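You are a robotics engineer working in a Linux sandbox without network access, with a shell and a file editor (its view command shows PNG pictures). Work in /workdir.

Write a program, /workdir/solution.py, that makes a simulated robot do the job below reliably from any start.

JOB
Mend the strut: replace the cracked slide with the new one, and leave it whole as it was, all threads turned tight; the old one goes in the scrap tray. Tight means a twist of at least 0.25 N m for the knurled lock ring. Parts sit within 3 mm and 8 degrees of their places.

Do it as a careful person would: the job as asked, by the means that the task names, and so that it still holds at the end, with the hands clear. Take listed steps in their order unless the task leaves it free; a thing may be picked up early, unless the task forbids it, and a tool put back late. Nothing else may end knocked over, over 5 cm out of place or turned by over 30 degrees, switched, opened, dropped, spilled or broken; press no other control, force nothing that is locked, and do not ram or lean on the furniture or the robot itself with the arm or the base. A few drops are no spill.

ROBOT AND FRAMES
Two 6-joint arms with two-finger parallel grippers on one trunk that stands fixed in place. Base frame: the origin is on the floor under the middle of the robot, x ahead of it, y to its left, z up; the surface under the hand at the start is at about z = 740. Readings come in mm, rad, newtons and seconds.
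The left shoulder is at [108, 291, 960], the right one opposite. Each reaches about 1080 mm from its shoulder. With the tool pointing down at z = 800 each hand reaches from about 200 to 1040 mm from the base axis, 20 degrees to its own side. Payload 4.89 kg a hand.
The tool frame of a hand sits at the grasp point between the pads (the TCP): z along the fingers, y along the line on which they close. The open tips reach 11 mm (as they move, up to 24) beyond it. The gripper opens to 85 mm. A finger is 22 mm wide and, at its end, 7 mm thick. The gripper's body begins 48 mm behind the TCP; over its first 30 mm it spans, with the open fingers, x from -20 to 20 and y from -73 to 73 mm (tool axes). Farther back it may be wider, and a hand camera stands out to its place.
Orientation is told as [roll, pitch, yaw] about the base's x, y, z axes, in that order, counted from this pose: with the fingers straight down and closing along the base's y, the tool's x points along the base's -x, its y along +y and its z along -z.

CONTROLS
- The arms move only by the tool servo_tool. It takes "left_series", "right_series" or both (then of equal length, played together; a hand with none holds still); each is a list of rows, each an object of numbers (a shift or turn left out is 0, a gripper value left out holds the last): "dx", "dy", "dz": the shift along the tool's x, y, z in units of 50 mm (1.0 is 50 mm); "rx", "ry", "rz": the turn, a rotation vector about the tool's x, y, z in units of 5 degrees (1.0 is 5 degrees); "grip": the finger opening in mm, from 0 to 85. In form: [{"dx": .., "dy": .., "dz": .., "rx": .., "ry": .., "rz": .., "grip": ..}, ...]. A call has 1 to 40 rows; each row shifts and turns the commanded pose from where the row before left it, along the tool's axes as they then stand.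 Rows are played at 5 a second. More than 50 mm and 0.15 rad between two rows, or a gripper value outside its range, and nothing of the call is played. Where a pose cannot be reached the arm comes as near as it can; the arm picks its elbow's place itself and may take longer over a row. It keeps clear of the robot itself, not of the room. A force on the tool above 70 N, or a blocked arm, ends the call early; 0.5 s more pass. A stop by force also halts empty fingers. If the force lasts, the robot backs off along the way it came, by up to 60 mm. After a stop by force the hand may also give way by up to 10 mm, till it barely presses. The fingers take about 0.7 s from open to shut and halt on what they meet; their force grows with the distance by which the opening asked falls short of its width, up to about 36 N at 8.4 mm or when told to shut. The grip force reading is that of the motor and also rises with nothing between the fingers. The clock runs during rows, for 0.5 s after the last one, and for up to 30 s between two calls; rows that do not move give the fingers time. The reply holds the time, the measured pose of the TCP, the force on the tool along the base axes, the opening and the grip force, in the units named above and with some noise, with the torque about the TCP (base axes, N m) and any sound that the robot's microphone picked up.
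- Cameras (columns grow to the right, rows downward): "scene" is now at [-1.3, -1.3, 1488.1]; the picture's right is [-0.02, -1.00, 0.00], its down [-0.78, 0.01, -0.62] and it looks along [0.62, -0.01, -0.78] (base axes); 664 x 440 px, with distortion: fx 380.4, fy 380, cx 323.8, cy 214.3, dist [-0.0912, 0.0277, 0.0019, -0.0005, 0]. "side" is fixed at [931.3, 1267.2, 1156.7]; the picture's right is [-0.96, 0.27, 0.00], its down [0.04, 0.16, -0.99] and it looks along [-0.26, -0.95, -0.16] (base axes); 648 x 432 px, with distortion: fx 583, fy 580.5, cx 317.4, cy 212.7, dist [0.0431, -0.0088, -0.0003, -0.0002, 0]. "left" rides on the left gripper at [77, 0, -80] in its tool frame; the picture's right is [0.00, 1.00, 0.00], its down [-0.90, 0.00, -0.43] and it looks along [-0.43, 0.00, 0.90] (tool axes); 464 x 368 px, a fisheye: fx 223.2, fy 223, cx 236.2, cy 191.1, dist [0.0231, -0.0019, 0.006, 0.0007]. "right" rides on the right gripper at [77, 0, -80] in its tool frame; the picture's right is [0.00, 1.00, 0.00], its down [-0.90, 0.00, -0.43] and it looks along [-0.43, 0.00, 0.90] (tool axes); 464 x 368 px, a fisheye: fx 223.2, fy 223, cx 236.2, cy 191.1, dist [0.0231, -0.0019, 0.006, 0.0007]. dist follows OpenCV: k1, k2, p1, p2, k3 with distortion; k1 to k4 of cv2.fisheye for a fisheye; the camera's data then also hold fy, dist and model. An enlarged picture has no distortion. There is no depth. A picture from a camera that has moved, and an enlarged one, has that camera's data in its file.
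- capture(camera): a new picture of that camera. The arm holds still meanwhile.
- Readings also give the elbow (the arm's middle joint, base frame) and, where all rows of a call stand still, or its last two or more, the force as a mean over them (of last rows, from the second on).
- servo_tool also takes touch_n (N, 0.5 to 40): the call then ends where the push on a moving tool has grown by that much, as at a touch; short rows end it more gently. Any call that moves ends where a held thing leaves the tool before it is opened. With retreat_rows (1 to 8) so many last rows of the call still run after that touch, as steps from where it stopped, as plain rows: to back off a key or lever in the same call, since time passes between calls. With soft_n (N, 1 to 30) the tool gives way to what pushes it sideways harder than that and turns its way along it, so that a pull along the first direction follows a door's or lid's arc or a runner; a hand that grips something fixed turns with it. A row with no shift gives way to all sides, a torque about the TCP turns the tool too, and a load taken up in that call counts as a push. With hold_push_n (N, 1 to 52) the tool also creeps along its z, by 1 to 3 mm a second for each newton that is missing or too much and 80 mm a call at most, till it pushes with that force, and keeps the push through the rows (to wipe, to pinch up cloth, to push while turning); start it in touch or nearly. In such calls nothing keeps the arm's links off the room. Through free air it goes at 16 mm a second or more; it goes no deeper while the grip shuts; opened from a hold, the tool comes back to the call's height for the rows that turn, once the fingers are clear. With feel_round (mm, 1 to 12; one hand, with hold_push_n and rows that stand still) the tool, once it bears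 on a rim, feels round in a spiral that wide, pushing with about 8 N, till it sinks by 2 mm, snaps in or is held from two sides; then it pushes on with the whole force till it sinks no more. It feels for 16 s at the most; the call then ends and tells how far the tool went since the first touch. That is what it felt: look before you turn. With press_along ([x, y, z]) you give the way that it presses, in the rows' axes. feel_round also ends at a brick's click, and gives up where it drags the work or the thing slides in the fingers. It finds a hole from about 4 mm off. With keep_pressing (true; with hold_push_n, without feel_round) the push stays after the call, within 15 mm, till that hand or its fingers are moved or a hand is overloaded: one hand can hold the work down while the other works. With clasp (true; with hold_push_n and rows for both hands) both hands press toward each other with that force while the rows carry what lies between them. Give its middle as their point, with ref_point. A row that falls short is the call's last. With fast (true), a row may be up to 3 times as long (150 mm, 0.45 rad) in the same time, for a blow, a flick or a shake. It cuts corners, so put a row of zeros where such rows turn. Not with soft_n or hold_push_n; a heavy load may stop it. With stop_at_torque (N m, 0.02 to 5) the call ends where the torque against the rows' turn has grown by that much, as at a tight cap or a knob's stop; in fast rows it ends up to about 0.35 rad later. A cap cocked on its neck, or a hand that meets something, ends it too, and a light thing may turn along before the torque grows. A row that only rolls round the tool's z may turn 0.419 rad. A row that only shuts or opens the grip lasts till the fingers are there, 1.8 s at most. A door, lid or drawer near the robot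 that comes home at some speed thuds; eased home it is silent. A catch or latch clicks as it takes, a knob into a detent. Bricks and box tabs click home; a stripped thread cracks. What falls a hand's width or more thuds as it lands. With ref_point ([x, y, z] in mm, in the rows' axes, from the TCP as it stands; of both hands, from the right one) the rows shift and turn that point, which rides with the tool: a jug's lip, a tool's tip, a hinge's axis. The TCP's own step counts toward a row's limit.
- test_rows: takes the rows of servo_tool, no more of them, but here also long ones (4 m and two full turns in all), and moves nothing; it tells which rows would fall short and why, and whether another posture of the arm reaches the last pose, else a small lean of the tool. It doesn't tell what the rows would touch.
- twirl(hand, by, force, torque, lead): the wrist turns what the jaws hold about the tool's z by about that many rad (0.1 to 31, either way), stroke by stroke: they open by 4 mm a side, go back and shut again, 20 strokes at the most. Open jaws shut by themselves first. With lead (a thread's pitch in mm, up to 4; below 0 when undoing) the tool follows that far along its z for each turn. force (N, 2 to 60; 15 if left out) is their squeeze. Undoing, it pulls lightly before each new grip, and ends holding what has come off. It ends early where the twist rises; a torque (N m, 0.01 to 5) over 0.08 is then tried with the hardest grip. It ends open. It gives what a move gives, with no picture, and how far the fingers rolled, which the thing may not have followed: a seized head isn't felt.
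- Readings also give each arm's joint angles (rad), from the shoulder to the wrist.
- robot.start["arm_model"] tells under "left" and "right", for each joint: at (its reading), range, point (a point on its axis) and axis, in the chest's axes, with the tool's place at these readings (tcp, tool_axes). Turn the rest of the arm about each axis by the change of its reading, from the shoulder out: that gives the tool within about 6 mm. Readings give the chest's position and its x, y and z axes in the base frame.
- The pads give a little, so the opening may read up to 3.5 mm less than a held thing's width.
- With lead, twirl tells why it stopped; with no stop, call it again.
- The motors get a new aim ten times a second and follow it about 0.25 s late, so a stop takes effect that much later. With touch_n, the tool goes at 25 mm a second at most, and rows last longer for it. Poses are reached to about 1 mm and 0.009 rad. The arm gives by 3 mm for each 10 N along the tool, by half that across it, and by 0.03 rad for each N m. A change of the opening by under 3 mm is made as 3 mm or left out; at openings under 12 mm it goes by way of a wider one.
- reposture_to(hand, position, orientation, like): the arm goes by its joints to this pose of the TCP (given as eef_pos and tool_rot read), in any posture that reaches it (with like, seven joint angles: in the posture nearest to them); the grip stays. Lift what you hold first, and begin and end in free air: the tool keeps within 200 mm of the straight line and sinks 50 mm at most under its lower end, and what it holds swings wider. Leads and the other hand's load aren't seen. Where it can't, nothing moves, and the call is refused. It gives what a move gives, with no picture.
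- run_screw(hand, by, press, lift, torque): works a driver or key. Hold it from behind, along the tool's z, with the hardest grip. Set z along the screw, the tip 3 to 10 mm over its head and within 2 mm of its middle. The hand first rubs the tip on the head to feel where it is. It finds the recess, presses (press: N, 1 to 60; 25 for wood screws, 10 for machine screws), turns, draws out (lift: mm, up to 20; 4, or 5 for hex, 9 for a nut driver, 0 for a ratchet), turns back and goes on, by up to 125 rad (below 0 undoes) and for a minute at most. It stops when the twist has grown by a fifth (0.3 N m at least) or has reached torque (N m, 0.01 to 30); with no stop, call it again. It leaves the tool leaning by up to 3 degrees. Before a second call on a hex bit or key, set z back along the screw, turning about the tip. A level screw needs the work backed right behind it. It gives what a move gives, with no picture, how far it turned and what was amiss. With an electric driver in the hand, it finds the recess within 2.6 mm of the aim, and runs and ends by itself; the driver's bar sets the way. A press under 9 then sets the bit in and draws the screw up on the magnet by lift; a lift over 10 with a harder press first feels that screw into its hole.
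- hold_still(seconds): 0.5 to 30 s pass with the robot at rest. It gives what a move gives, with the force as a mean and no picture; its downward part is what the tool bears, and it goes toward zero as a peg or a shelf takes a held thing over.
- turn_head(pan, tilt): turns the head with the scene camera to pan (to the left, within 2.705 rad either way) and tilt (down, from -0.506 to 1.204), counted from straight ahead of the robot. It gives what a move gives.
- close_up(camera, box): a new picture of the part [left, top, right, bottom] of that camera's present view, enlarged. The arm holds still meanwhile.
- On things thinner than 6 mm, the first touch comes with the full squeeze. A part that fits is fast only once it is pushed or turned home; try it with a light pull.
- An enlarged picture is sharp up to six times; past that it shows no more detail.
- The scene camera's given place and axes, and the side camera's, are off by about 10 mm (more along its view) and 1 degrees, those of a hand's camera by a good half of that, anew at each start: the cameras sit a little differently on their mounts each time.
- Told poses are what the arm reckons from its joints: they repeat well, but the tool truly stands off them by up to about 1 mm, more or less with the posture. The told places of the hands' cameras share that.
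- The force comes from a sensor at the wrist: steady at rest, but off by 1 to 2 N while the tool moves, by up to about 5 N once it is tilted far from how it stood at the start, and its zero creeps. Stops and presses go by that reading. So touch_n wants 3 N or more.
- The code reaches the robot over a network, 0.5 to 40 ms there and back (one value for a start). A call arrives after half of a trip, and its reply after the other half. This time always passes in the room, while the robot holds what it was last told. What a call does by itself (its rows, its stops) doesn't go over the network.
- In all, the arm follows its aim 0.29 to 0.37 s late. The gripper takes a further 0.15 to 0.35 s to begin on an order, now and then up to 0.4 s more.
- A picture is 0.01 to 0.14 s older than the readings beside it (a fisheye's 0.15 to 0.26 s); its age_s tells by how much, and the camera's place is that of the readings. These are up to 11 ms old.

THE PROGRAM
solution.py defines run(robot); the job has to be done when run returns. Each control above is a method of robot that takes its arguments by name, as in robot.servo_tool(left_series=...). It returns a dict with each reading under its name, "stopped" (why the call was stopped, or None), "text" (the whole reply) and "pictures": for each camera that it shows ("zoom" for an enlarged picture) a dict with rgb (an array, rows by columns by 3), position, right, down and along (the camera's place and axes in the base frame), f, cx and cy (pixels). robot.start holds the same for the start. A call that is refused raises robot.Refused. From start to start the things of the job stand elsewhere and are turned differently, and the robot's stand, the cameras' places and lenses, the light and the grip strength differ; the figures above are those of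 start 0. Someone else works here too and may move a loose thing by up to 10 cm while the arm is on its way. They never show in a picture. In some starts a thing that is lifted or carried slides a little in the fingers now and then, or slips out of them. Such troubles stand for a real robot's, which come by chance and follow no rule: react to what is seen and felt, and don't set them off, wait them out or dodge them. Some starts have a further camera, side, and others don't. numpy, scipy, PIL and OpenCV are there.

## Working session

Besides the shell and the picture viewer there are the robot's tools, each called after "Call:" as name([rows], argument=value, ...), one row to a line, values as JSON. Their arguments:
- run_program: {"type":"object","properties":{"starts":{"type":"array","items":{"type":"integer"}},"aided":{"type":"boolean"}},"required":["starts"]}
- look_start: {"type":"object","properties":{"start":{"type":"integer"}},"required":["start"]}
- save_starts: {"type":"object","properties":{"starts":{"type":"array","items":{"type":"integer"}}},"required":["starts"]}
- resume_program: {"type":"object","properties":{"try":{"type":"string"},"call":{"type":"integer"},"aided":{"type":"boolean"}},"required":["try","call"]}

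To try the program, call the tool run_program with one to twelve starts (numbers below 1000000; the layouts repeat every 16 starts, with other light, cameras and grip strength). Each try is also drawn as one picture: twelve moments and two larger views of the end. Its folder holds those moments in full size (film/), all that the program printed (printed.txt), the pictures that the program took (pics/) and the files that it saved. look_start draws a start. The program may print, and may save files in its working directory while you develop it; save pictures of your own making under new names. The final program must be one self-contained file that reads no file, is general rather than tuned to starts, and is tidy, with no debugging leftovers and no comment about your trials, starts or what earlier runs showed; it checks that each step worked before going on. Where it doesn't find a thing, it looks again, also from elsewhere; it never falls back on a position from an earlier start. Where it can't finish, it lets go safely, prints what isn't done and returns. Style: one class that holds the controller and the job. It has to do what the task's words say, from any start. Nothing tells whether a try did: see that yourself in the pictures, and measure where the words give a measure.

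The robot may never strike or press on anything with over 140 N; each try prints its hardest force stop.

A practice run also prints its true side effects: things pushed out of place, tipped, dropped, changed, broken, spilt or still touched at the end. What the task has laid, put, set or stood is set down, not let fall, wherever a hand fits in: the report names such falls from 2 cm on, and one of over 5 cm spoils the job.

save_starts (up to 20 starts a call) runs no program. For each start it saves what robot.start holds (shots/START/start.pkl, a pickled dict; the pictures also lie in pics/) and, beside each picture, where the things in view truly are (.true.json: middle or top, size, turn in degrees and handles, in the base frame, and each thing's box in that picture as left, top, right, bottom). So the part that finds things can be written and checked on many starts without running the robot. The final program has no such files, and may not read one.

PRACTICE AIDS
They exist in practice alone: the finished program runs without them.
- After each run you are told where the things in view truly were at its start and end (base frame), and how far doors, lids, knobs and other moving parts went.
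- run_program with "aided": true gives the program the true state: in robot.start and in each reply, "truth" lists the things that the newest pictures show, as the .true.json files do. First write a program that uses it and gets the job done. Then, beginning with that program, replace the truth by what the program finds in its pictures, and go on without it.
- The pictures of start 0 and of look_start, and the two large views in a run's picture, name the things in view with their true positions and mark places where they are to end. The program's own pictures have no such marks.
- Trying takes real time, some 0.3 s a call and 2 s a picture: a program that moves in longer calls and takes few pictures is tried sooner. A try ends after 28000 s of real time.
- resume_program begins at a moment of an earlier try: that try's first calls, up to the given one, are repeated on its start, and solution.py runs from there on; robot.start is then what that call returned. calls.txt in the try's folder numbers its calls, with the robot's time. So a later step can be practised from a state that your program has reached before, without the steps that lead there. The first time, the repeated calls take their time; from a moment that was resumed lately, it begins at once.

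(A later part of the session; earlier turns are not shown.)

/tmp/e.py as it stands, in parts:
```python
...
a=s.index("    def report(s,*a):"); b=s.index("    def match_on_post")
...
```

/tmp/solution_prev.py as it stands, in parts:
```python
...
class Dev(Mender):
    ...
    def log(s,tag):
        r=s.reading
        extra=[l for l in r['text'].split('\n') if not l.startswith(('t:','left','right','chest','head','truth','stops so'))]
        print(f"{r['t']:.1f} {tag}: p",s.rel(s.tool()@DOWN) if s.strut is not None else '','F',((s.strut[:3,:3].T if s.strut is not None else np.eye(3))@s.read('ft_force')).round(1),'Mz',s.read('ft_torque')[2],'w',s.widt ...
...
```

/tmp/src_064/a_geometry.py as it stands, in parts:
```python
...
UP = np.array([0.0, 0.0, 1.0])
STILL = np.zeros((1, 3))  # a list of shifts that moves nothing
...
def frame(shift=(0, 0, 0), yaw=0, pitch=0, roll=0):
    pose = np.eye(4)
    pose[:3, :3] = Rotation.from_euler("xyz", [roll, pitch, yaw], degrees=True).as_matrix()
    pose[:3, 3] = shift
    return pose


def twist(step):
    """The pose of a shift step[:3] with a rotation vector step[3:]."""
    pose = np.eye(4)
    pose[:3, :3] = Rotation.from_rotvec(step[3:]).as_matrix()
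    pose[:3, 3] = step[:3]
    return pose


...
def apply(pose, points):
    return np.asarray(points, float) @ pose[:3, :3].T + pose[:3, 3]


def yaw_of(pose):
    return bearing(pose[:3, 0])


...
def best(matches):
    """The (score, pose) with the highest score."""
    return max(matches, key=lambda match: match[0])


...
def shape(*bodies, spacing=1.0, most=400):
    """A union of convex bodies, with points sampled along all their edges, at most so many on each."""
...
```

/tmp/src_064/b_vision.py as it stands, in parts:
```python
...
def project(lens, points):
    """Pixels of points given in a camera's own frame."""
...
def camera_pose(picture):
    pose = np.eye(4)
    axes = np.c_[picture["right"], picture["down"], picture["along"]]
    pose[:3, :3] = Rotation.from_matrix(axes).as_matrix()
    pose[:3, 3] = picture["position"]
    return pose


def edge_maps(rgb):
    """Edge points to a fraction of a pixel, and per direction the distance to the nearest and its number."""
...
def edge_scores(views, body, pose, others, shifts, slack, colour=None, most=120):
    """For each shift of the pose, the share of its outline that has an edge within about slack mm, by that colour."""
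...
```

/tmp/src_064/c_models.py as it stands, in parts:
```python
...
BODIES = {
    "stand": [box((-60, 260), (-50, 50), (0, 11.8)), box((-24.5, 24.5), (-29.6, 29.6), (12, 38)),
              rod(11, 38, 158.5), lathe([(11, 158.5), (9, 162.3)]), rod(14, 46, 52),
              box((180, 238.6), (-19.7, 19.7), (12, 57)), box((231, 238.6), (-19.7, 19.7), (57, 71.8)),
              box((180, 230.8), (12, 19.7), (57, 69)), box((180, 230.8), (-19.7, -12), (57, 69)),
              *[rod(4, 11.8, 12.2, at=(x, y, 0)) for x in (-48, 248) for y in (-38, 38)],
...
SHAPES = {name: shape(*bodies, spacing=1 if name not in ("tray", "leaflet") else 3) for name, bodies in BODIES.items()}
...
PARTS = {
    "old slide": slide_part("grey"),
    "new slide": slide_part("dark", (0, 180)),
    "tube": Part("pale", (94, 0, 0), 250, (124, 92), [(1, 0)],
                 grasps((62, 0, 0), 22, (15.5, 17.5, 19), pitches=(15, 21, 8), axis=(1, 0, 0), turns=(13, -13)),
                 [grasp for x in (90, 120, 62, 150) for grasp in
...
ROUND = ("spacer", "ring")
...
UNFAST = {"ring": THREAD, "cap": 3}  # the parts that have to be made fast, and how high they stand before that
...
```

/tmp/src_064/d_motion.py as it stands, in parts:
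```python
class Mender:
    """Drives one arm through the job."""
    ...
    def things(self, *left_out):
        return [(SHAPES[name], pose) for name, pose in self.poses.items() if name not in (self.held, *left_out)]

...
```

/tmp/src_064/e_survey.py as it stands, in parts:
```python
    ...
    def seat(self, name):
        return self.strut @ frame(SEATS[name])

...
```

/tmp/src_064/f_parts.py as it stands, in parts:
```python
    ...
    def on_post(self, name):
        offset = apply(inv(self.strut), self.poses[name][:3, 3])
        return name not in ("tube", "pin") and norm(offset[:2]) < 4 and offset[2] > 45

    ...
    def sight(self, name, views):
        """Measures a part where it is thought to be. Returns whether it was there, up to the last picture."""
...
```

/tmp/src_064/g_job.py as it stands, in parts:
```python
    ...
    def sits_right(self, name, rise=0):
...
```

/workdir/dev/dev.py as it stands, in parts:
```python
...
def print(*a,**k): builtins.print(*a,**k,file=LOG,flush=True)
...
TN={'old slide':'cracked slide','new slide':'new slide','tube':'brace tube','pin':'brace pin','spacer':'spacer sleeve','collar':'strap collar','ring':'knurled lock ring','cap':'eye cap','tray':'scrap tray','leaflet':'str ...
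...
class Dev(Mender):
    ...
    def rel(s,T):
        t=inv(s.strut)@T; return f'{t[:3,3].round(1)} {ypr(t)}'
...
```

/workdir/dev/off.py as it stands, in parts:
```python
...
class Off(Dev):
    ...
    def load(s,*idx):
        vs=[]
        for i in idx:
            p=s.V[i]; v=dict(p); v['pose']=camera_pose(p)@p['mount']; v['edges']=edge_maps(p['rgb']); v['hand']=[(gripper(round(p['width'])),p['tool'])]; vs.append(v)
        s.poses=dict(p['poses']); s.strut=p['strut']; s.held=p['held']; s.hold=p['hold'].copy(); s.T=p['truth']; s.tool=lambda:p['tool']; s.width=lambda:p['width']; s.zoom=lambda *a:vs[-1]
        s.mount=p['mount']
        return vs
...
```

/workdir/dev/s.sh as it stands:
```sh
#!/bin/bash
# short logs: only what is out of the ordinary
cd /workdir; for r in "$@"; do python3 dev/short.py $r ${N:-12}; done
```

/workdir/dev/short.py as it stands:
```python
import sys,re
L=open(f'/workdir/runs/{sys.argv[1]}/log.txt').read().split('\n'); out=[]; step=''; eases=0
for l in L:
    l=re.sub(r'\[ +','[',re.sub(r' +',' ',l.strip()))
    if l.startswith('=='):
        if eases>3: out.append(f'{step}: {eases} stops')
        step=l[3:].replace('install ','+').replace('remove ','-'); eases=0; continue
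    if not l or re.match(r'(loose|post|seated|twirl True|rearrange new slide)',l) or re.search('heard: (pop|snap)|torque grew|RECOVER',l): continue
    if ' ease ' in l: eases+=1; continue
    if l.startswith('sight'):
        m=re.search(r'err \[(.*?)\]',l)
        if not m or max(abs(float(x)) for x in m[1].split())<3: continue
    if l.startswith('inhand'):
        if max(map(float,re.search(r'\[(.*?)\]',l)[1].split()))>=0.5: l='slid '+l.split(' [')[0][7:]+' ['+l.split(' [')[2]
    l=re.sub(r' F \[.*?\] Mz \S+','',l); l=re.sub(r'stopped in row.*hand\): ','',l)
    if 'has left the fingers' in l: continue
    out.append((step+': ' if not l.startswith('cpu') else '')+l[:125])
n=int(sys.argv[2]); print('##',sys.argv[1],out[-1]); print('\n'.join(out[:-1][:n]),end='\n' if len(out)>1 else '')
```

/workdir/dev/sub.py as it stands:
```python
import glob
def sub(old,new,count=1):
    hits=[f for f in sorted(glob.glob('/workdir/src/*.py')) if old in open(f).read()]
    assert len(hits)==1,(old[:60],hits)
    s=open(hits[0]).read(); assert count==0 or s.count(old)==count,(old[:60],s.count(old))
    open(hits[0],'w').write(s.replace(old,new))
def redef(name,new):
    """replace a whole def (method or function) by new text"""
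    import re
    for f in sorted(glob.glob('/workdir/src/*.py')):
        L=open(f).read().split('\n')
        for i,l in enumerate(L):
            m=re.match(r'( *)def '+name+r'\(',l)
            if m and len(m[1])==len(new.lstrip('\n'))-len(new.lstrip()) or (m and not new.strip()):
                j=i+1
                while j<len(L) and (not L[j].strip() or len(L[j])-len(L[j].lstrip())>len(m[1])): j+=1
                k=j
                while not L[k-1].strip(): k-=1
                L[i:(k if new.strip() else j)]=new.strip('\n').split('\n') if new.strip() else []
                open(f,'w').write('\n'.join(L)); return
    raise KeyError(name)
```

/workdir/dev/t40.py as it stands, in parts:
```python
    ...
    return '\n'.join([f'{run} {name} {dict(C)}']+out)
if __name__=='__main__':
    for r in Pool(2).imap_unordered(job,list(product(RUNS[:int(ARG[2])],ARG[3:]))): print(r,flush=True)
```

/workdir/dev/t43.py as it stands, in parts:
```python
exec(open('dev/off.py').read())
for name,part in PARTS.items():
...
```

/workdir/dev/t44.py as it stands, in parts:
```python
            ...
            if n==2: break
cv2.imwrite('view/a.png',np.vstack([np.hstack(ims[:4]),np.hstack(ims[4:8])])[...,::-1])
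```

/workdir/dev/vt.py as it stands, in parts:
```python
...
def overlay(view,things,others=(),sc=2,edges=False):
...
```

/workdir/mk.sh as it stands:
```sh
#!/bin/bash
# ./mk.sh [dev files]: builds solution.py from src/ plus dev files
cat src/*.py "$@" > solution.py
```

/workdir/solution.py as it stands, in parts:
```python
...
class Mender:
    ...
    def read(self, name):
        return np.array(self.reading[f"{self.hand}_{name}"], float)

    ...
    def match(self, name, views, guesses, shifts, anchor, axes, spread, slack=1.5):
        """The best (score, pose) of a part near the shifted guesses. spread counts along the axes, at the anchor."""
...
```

```bash
cd /workdir; ./mk.sh; cmp solution.py dev/baseline_064.py && echo "solution.py = baseline_064"; N=24 dev/s.sh 065_start128 065_start131 065_start132 065_start133 | cut -c1-190; echo; python3 - <<'EOF'
import glob,re
# the last-look measurements of the collar, under ring and cap, in all logged runs since 054
for f in sorted(glob.glob('/workdir/runs/0[56]*/log.txt')):
    if int(f.split('/')[3][:3])<54: continue
    L=open(f).read().split('\n'); step=''
    for i,l in enumerate(L):
        if l.startswith('=='): step=l
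        if 'install cap' in step and l.strip().startswith('post collar'):
            m=re.match(r'\s+post collar (\S+) \[(.*?)\] \[(.*?)\] err \[(.*?)\] (\S+)',l)
            if m and (float(m[1])<0.42 or abs(float(m[3].split()[0]))>2.2 or abs(float(m[2].split()[2])-104)>0.8 or abs(float(m[5]))>2): print(f.split('/')[3],l.strip())
EOF
```

```text
solution.py = baseline_064
## 065_start128 cpu 58 t 1369.0 rss 383
: HUNT new slide [204.3 -84. 1.1] [-172. 0.6 0.5] err [-1.2 -1.4 1.3] -0 tilt 0
97s -ring: 4 stops
193s -collar: sight collar [-0.1 0.3 104.1] [-0.9 0.1 -0. ] err [-12.6 -11.1 0.3] 100 tilt 0
193s -collar: collar: something is in the way at the collar
208s -collar: sight collar [0.3 -0.2 104.1] [20. -0.1 0. ] err [-12.3 -14.6 0.3] 121 tilt 0
208s -collar: collar: something is in the way at the collar
226s -collar: sight collar [0.1 -0.8 104. ] [9.6 0.1 0.2] err [-13. -13.4 0.3] 110 tilt 0
576s +collar: sight collar [120.5 151. 1.1] [-3. -0.1 0.2] err [-15. -10.2 1.1] 109 tilt 0
576s +collar: sight collar [0.2 -0.9 104.1] [-8.2 0.1 0.1] err [-15. -9.6 0.3] 105 tilt 0
576s +collar: collar: the collar does not sit right
617s +collar: sight collar [0. -0.9 104. ] [-13.4 0.1 -0. ] err [-15. -8.7 0.3] 100 tilt 0
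617s +collar: slid collar [-0.1 -0. -0.2 -0. -0.1 -0. ]
617s +collar: sight collar [0.1 -0.7 104. ] [-8.3 0.1 0. ] err [-12.9 -10.1 0.3] 94 tilt 0
617s +collar: collar: the collar does not sit right
654s +collar: sight collar [0.1 -0.7 104.1] [-14.1 0.1 -0. ] err [-12.7 -9.1 0.4] 88 tilt 0
654s +collar: collar: something is in the way at the collar
667s +collar: sight collar [-0.2 -0. 104.1] [-1.3 0. 0. ] err [-13.4 -10.7 0.3] 101 tilt 0
667s +collar: collar: something is in the way at the collar
808s +cap: NOT THERE collar
808s +cap: HUNT collar [0.2 -0.1 104. ] [-103.9 -0. -0.2] err [-1.6 -0.9 0.2] -1 tilt 0
932s -ring: 4 stops
1026s +collar: inhand collar [0.38 0.33] [-0.7 -0. -0.5 0. 0.2 -0. ]
1026s +collar: collar: the collar does not sit right
1071s +collar: sight collar [0.4 -0.4 104.1] [-20. -0. 0.1] err [0.6 3.5 0.3] -26 tilt 0
## 065_start131 cpu 40 t 818.1 rss 395
: HUNT new slide [430.9 -63.8 -0.2] [-171.5 -0.3 0. ] err [0.2 -1. -0.9] -1 tilt 0
96s -ring: 176.9 play LOST : p [36.7 146.8 166.9] [-0. 0.2 -0.3] w 0.0 heard: thud | the held thing left the tool; the comma
96s -ring: HUNT ring [-3. 99.5 0.7] [0. 0.1 0.7] err [1.3 -0.7 -0.1] -72 tilt 0
232s -spacer: 251.8 play LOST : p [-83.6 0. 92. ] [-0.1 0.4 -0.2] w 0.0 heard: thud | the held thing left the tool; the comma
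232s -spacer: HUNT spacer [-114.3 -2.4 1.2] [-0. 0.4 -0.3] err [0.8 -1.2 0.3] -149 tilt 180
386s +new slide: inhand new slide [0.34 0.33] [0.7 -0. 0. -0. -0.2 -0.1]
## 065_start132 cpu 50 t 925.4 rss 372
: HUNT new slide [453.4 97.3 -0.3] [-69.4 0.7 -0.4] err [1.7 -0.6 -1.2] -0 tilt 0
90s -ring: 4 stops
188s -collar: 203.3 play LOST : p [-0.6 -0.4 159.2] [-0.5 0. -0. ] w 21.9 the held thing left the tool; the comma
188s -collar: HUNT collar [-0.5 -0. 104. ] [1.3 0.1 0.2] err [1.4 0.1 -0.9] 0 tilt 0
214s -collar: 238.8 play LOST : p [63. 110. 216.9] [0.3 0.3 -0.2] w 0.0 heard: thud | the held thing left the tool; the comm
214s -collar: HUNT collar [6.8 84.5 0.1] [3.5 0.4 0.1] err [0.9 0.4 -0.7] 0 tilt 0
625s +collar: inhand collar [0.35 0.26] [0.1 -0. -0.1 -0. -0. 0. ]
625s +collar: collar: the collar does not sit right
## 065_start133 cpu 39 t 845.9 rss 386
: HUNT new slide [384.8 -6.3 0.1] [-1.3 0.5 0.2] err [-1. -0.8 0.4] -0 tilt 0
262s -pin: slid pin [-2.1 -1.2 2.6 -0.1 -2.3 -0.7]
459s +tube: slid tube [-0. -0.1 3.3 -0.7 2.1 0.1]

059_start99 post collar 0.57 [  0.4   0.  108.4] [-0.6  0.1  0. ] err [0.4 1.2 4.4] -2 tilt 0
065_start128 post collar 0.00 [ 0.2 -0.1 99.3] [12.2  0.   0.1] err [-14.2 -13.2  -4.5] 115 tilt 0
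065_start128 post collar 0.71 [  0.2  -0.1 104. ] [-103.9   -0.    -0.2] err [-1.6 -0.9  0.2] -1 tilt 0
```

```bash
cd /workdir; grep -n "collar" runs/065_start128/log.txt | grep -v sight | cut -c1-150 | head -60; echo; sed -n '/== 625s/,/install ring/p' runs/065_start132/log.txt | cut -c1-150; sed -n '/== 97s/,/== 193s/p' runs/065_start128/log.txt | cut -c1-170
```

```text
22:== 193s remove collar
23:    post collar 0.49 [ -0.1   0.3 104.1] [-0.9  0.1 -0. ] err [-12.6 -11.1   0.3] 100 tilt 0
26:collar: something is in the way at the collar
28:== 208s remove collar
29:    post collar 0.67 [  0.3  -0.2 104.1] [20.  -0.1  0. ] err [-12.3 -14.6   0.3] 121 tilt 0
32:collar: something is in the way at the collar
34:== 226s remove collar
35:    post collar 0.45 [  0.1  -0.8 104. ] [9.6 0.1 0.2] err [-13.  -13.4   0.3] 110 tilt 0
85:== 576s install collar
86:    loose collar 0.54 [120.5 151.    1.1] [-3.  -0.1  0.2] err [-15.  -10.2   1.1] 109 tilt 0
89:    post collar 0.44 [  0.2  -0.9 104.1] [-8.2  0.1  0.1] err [-15.   -9.6   0.3] 105 tilt 0
91:collar: the collar does not sit right
93:== 617s install collar
94:    post collar 0.47 [  0.   -0.9 104. ] [-13.4   0.1  -0. ] err [-15.   -8.7   0.3] 100 tilt 0
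96:    inhand collar [0.5  0.35] [-0.1 -0.  -0.2 -0.  -0.1 -0. ]
98:    post collar 0.46 [  0.1  -0.7 104. ] [-8.3  0.1  0. ] err [-12.9 -10.1   0.3] 94 tilt 0
100:collar: the collar does not sit right
102:== 654s install collar
103:    post collar 0.44 [  0.1  -0.7 104.1] [-14.1   0.1  -0. ] err [-12.7  -9.1   0.4] 88 tilt 0
106:collar: something is in the way at the collar
108:== 667s install collar
109:    post collar 0.43 [ -0.2  -0.  104.1] [-1.3  0.   0. ] err [-13.4 -10.7   0.3] 101 tilt 0
112:collar: something is in the way at the collar
134:    post collar 0.00 [ 0.2 -0.1 99.3] [12.2  0.   0.1] err [-14.2 -13.2  -4.5] 115 tilt 0
135:    NOT THERE collar
136:    post collar 0.71 [  0.2  -0.1 104. ] [-103.9   -0.    -0.2] err [-1.6 -0.9  0.2] -1 tilt 0
137:    HUNT collar [  0.2  -0.1 104. ] [-103.9   -0.    -0.2] err [-1.6 -0.9  0.2] -1 tilt 0
155:== 1026s install collar
156:    post collar 0.63 [  0.7  -0.7 104.1] [-110.6    0.1   -0.2] err [ 0.  -1.9  0.3] -8 tilt 0
158:    inhand collar [0.38 0.33] [-0.7 -0.  -0.5  0.   0.2 -0. ]
160:    post collar 0.63 [  0.2  -0.4 104.1] [-10.   -0.1   0.1] err [-0.1  1.8  0.3] -16 tilt 0
162:collar: the collar does not sit right
164:== 1071s install collar
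165:    post collar 0.63 [  0.4  -0.4 104.1] [-20.   -0.    0.1] err [0.6 3.5 0.3] -26 tilt 0
167:    post collar 0.66 [  0.1  -0.2 104.1] [-3.7 -0.1  0.1] err [-0.4  0.9  0.3] -10 tilt 0
170:    post collar 0.70 [  0.4  -0.1 104.1] [12.4 -0.   0.2] err [-0.5 -1.1  0.3] 1 tilt 0
172:collar: the collar does not sit right
174:== 1114s install collar
175:    post collar 0.62 [  0.4   0.  104.2] [12.   0.2  0.2] err [-0.6 -1.   0.5] 1 tilt 0
178:    post collar 0.60 [  0.3   0.2 104.1] [-0.4  0.2  0.1] err [-1.5 -0.7  0.4] 1 tilt 0
200:    post collar 0.65 [  0.   -0.1 103.9] [-0.2  0.   0.2] err [-1.9 -1.   0.2] 1 tilt 0

== 625s install collar
    loose collar 0.62 [ 6.4 84.4  0.6] [ 3.1  0.6 -0. ] err [ 0.5  0.3 -0.2] 0 tilt 0
    sight collar [ 6.4 84.4  0.6] [ 3.1  0.6 -0. ] err [ 0.5  0.3 -0.2] 0 tilt 0
    inhand collar [0.35 0.26] [ 0.1 -0.  -0.1 -0.  -0.   0. ]
656.9   ease f3 short 5.0: p [ -0.   -0.3 130.3] [-29.8  -0.1  -0.2] F [-0.1  0.9  0.3] Mz 0.04 w 30.4 
    post collar 0.56 [  0.5  -0.3 104.1] [6.5 0.1 0.1] err [ 1.5 -0.1 -0.9] -1 tilt 0
    sight collar [  0.5  -0.3 104.1] [6.5 0.1 0.1] err [ 1.5 -0.1 -0.9] -1 tilt 0
collar: the collar does not sit right
662.1   RECOVER held None: p [-29.5 -51.8 204.7] [-29.8  -0.1  -0.2] F [ 0.5 -0.2 -0.6] Mz 0.01 w 44.4 
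== 666s install collar
    post collar 0.58 [  0.4  -0.1 104.2] [6.2 0.2 0. ] err [ 1.4  0.2 -0.7] -1 tilt 0
    sight collar [  0.4  -0.1 104.2] [6.2 0.2 0. ] err [ 1.4  0.2 -0.7] -1 tilt 0
695.0   ease f3 short 4.5: p [  0.6   0.  130. ] [-0.4 -0.1  0.1] F [-0.   0.2 -0.4] Mz 0.03 w 30.4 
    post collar 0.59 [  0.5   0.2 104.2] [-0.4  0.2 -0. ] err [ 1.4 -0.4 -0.7] -0 tilt 0
    sight collar [  0.5   0.2 104.2] [-0.4  0.2 -0. ] err [ 1.4 -0.4 -0.7] -0 tilt 0
== 700s install ring
== 97s remove ring
    post ring 0.61 [  0.1  -0.  118. ] [0.  0.1 0.1] err [-0.6 -1.7  0.2] -0 tilt 0
    sight ring [  0.1  -0.  118. ] [0.  0.1 0.1] err [-0.6 -1.7  0.2] -0 tilt 0
156.1   ease f11 short 9.5: p [  1.1   1.3 148.2] [60.2 -0.3 -0.1] F [ 3.5  7.2 -1.5] Mz -0.05 w 36.0 
171.0   ease f11 short 1.6: p [  0.5   0.6 155.5] [60.2  0.1 -0.1] F [ 5.3  3.6 -2.8] Mz -0.01 w 36.0 
172.4   ease f12 short 1.6: p [  0.6   0.8 169.4] [60.2  0.1 -0.1] F [ 4.5  3.5 -3.2] Mz -0.04 w 36.0 
188.9   ease f3 short 4.2: p [ 41.6 151.3  26. ] [-0.1  0.2 -0.2] F [-0.1  0.6  0.3] Mz 0.0 w 36.0 
== 193s remove collar
```

```bash
cd /workdir; cat runs/064_start131/pics/509_zoom.json | head -c 600; echo; cat > dev/t46.py <<'EOF'
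exec(open('dev/off.py').read())
from PIL import Image
o=Off('065_start131'); ref=o.load(len(o.V)-3)[0]; P0=dict(o.poses)
def pic(n):
    d=json.load(open(f'runs/064_start131/pics/{n}_zoom.json')); d={k:(np.array(v) if isinstance(v,list) else v) for k,v in d.items()}
    d['rgb']=np.array(Image.open(f'runs/064_start131/pics/{n}_zoom.png').convert('RGB')); d['pose']=camera_pose(d)@o.mount; d['hand']=[]; d['gain']=ref['gain']; d['edges']=edge_maps(d['rgb']); return d
ims=[]
for name,pair in (('collar',(509,511)),('collar',(855,857)),('collar',(859,861)),('collar',(1058,1060)),('collar',(1062,1064)),('pin',(514,516)),('pin',(863,865))):
    o.poses=dict(P0); vs=[pic(n) for n in pair]; print(pair); o.T={}; print(o.sight(name,vs),o.rel(o.poses[name]),o.sits_right.__func__(type('X',(),dict(poses=o.poses,doubted=set(),seat=o.seat))(),name))
    if len(ims)<4: ims+=[cv2.resize(overlay(v,[(SHAPES[name],o.poses[name])],sc=1),(640,640)) for v in vs]
cv2.imwrite('view/a.png',np.vstack([np.hstack(ims[:2]),np.hstack(ims[2:4])])[...,::-1])
EOF
python3 dev/t46.py
```

```text
{"position": [575.5, -394.6, 1045.9], "right": [0.0048, 1.0, 0.0011], "down": [0.9033, -0.0049, 0.4289], "along": [0.4289, -0.001, -0.9034], "f": 839.0, "cx": 234.7, "cy": 416.7, "age_s": 0.226}
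(509, 511)
    post collar 0.76 [  0.2  -0.  104. ] [ 0.4  0.1 -0.1] 
True [  0.2  -0.  104. ] [ 0.4  0.1 -0.1] True
(855, 857)
    post collar 0.59 [ -0.3  -0.1 104.1] [ 2.1  0.  -0.1] 
True [ -0.3  -0.1 104.1] [ 2.1  0.  -0.1] True
(859, 861)
    post collar 0.68 [  0.3  -0.1 104.1] [2.  0.2 0.1] 
True [  0.3  -0.1 104.1] [2.  0.2 0.1] True
(1058, 1060)
    post collar 0.82 [ -0.1  -0.1 104. ] [-0.2  0.1  0. ] 
True [ -0.1  -0.1 104. ] [-0.2  0.1  0. ] True
(1062, 1064)
    post collar 0.73 [ -0.4  -0.2 104. ] [ 0.7  0.  -0. ] 
True [ -0.4  -0.2 104. ] [ 0.7  0.  -0. ] True
(514, 516)
    loose pin 0.52 [29.  -1.4 68. ] [ 0.3 -0.3 -3.7] 
    seated pin 0.53 [29.  -1.2 67.7] [ 0.4 -0.1 -0.9] 
True [29.  -1.2 67.7] [ 0.4 -0.1 -0.9] True
(863, 865)
    loose pin 0.54 [29.9 -1.3 67.9] [ 1.7 -0.5 -3.8] 
    seated pin 0.53 [29.4 -1.3 68. ] [ 0.3 -0.  -3.3] 
True [29.4 -1.3 68. ] [ 0.3 -0.  -3.3] True
```

View /workdir/view/a.png

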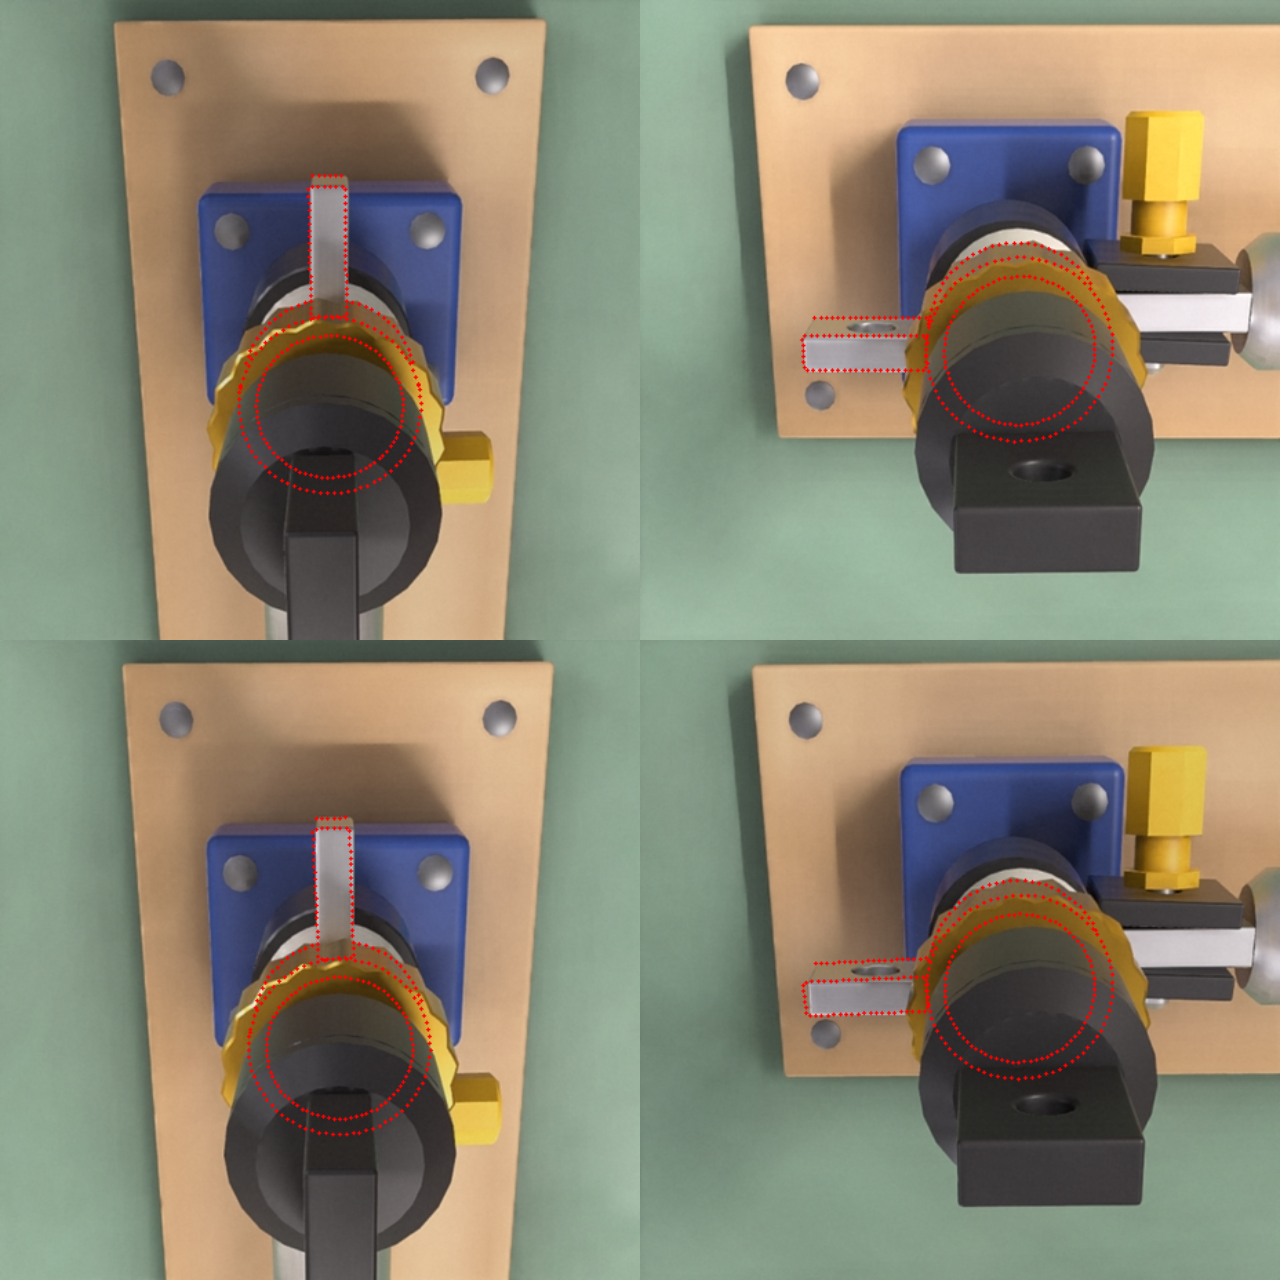

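```bash
cd /workdir; cat > dev/t47.py <<'EOF'
exec(open('dev/t46.py').read().split('ims=[]')[0])
Off.match_on_post=Mender.match_on_post; Off.sight=Mender.sight; o.doubted=set()
rng=np.random.default_rng(1); M0=o.mount.copy(); S0=o.strut.copy()
for pair in ((509,511),(855,857),(1058,1060)):
    V=[pic(n) for n in pair]; out=[]
    for k in range(16):
        dm=twist(rng.normal(0,1,6)*[.3,.3,.5,.001,.001,.001]); ds=frame(rng.normal(0,1,3)*[.4,.4,.4]); o.strut=ds@S0
        o.poses={n:ds@p for n,p in P0.items()}; o.poses['collar']=o.poses['collar']@frame(yaw=rng.normal(0,1.5))
        vs=[dict(v,pose=v['pose']@dm) for v in V]; r=o.sight('collar',vs)
        out.append('ok' if r and o.sits_right('collar') else ('gone' if not r else o.rel(o.poses['collar'])))
    print(pair,out)
EOF
python3 dev/t47.py
```

```text
(509, 511) ['[  0.3   0.  108.7] [ 0.   0.  -0.1]', 'ok', 'ok', 'ok', 'ok', 'ok', '[  0.    0.  107.2] [ 0.6  0.  -0. ]', 'ok', '[  0.1   0.1 106.9] [-0.5  0.1 -0. ]', '[  0.    0.1 107.6] [-0.3  0.  -0. ]', 'ok', 'ok', 'ok', 'ok', 'ok', 'ok']
(855, 857) ['[  0.1   0.  107.2] [ 1.1  0.  -0. ]', 'ok', 'ok', '[ -0.1  -0.1 108. ] [ 2.4  0.  -0. ]', '[ -0.1  -0.1 110.1] [ 2.2  0.  -0. ]', 'ok', 'ok', '[  0.   -0.  109.4] [ 1.8  0.  -0. ]', '[  0.   -0.  108.8] [ 1.6  0.  -0. ]', 'ok', 'ok', 'ok', 'ok', 'ok', 'ok', '[  0.2  -0.  108.3] [ 2.  0. -0.]']
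(1058, 1060) ['ok', 'ok', 'ok', 'ok', 'ok', 'ok', 'ok', 'ok', 'ok', 'ok', 'ok', 'ok', 'ok', 'ok', 'ok', 'ok']
```

```bash
cd /workdir; cat > /tmp/e1.py <<'EOF'
exec(open('dev/sub.py').read())
redef('match_on_post','''
    def match_on_post(self, name, views, pose, yaws, rises):
        """The best (score, pose) of a part on the post: so much higher than the pose, or right on its seat."""
        spread = np.array([0.3, 0.3, 2, 0.004, 0.004, 0 if name in ROUND else 0.1])
        guesses = [pose @ frame(yaw=yaw) for yaw in ([0] if name in ROUND else yaws)]
        score, pose = self.match(name, views, guesses, np.outer(rises, UP), (0, 0, 0), None, spread, 1)
        guesses = [frame(UP * (self.seat(name) - guess)[2, 3]) @ guess for guess in [pose, *guesses]]
        seated = self.match(name, views, guesses, STILL, (0, 0, 0), None, spread * [1, 1, 0.1, 1, 1, 1], 1)
        rise = (pose - self.seat(name))[2, 3]
        doubt = 0.08 if rise < 3.5 or name not in UNFAST else 0
        return best([seated, (score * (rise > -3.5) - doubt, pose)])
''')
EOF
python3 /tmp/e1.py; python3 dev/t47.py; cat > dev/t48.py <<'EOF'
# replay of all looks at collar/cap/ring/spacer: old vs new, and the score of the lug / eye
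import sys
exec(open('dev/off.py').read())
from multiprocessing import Pool
Off.match_on_post=Mender.match_on_post; Off.sight=Mender.sight; Off.match_loose=Mender.match_loose
MK={'collar':shape(BODIES['collar'][2]),'cap':shape(BODIES['cap'][2])}
def mark(o,name,vs,P): return edge_scores(vs,MK[name],P,[(SHAPES[name],P),*o.things(name)],STILL,0.5)[0]
def job(run):
    o=Off(run); out=[]; rng=np.random.default_rng(0)
    for name in ('collar','cap'):
        def on(v):
            t=v['truth'].get(TN[name]); P=v['poses'].get(name)
            if P is None or not t or v.get('model') or v['held']: return False
            px=project(v,apply(inv(camera_pose(v)@v['mount']),apply(P,PARTS[name].middle)))/np.array(v['rgb'].shape[1::-1])
            return all(abs(px-0.5)<0.04) and norm(apply(P,PARTS[name].middle)-t['centre'])<22
        i=0
        while i<len(o.V)-1:
            if on(o.V[i]) and on(o.V[i+1]) and o.V[i]['tag']:
                vs=o.load(i,i+1); P0=o.poses[name]; row=[]
                for dy in (0,rng.choice([-1,1])*rng.uniform(30,90 if name=='cap' else 180)):
                    o.poses[name]=P0@frame(yaw=dy); r=o.sight(name,vs); P=o.poses[name]; t=o.T[TN[name]]
                    e=(yaw_of(P)-t['yaw'])%360-180; e=(e+90)%180-90 if name=='cap' else e
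                    if r and P[2,2]>0.9: out.append((name,run,i,o.on_post(name),round(e),round(mark(o,name,vs,P),2),round(apply(P,(0,0,7 if name=='collar' else 27))[2]-t['centre'][2],1)))
                i+=1
            i+=1
    return out
if __name__=='__main__':
    R=sum(Pool(2).map(job,sys.argv[1:]),[]); pickle.dump(R,open('/tmp/marks.pkl','wb'))
    for name in MK:
        for post in (True,False):
            good=sorted(r[5] for r in R if r[0]==name and r[3]==post and abs(r[4])<=4); bad=sorted(r[5] for r in R if r[0]==name and r[3]==post and abs(r[4])>4)
            print(name,'post' if post else 'mat','right',len(good),[float(x) for x in good[:8]],np.median(good),'| wrong',len(bad),[float(x) for x in bad[-10:]])
    print([r for r in R if abs(r[4])<=4 and abs(r[6])>2])
EOF
time python3 dev/t48.py $(cd runs; ls -d 065_* 062_* 057_*)
```

```text
(509, 511) ['[  0.3   0.  108.7] [ 0.   0.  -0.1]', 'ok', 'ok', 'ok', 'ok', 'ok', '[  0.    0.  107.2] [ 0.6  0.  -0. ]', 'ok', '[  0.1   0.1 106.9] [-0.5  0.1 -0. ]', '[  0.    0.1 107.6] [-0.3  0.  -0. ]', 'ok', 'ok', 'ok', 'ok', 'ok', 'ok']
(855, 857) ['[  0.1   0.  107.2] [ 1.1  0.  -0. ]', 'ok', 'ok', '[ -0.1  -0.1 108. ] [ 2.4  0.  -0. ]', '[ -0.1  -0.1 110.1] [ 2.2  0.  -0. ]', 'ok', 'ok', '[  0.   -0.  109.4] [ 1.8  0.  -0. ]', '[  0.   -0.  108.8] [ 1.6  0.  -0. ]', 'ok', 'ok', 'ok', 'ok', 'ok', 'ok', '[  0.2  -0.  108.3] [ 2.  0. -0.]']
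(1058, 1060) ['ok', 'ok', 'ok', 'ok', 'ok', 'ok', 'ok', 'ok', 'ok', 'ok', 'ok', 'ok', 'ok', 'ok', 'ok', 'ok']
collar post right 15 [0.65, 0.71, 0.72, 0.73, 0.75, 0.75, 0.76, 0.77] 0.77 | wrong 4 [0.16, 0.19, 0.22, 0.24]
collar mat right 2 [0.7, 0.73] 0.715 | wrong 2 [0.12, 0.12]
cap post right 4 [0.84, 0.85, 0.85, 0.85] 0.85 | wrong 2 [0.08, 0.15]
cap mat right 0 [] nan | wrong 0 []
[('collar', '062_start117', 111, np.False_, 0, np.float64(0.7), np.float64(-3.6))]
numpy/_core/fromnumeric.py:3860: RuntimeWarning: Mean of empty slice.
  return _methods._mean(a, axis=axis, dtype=dtype,
numpy/_core/_methods.py:144: RuntimeWarning: invalid value encountered in scalar divide
  ret = ret.dtype.type(ret / rcount)

real	0m23.265s
user	0m33.447s
sys	0m2.104s
```

```bash
cd /workdir && cmp solution.py dev/baseline_064.py && echo same && diff -r src /tmp/src_064; wc -l src/* solution.py
```

```text
same
diff -r src/f_parts.py /tmp/src_064/f_parts.py
43,44d42
<         guesses = [frame(UP * (self.seat(name) - guess)[2, 3]) @ guess for guess in [pose, *guesses]]
<         seated = self.match(name, views, guesses, STILL, (0, 0, 0), None, spread * [1, 1, 0.1, 1, 1, 1], 1)
46,47c44,48
<         doubt = 0.08 if rise < 3.5 or name not in UNFAST else 0
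<         return best([seated, (score * (rise > -3.5) - doubt, pose)])
---
>         if abs(rise) < 3.5:
>             spread[2] = 0.2
>             seated = self.match(name, views, [frame(-rise * UP) @ pose], STILL, (0, 0, 0), None, spread, 1)
>             return best([seated, (score - 0.08, pose)])
>         return score * (rise > 0), pose
   127 src/a_geometry.py
   248 src/b_vision.py
   286 src/c_models.py
   242 src/d_motion.py
   109 src/e_survey.py
   528 src/f_parts.py
   372 src/g_job.py
    11 src/h_run.py
  1924 solution.py
  3847 total
```

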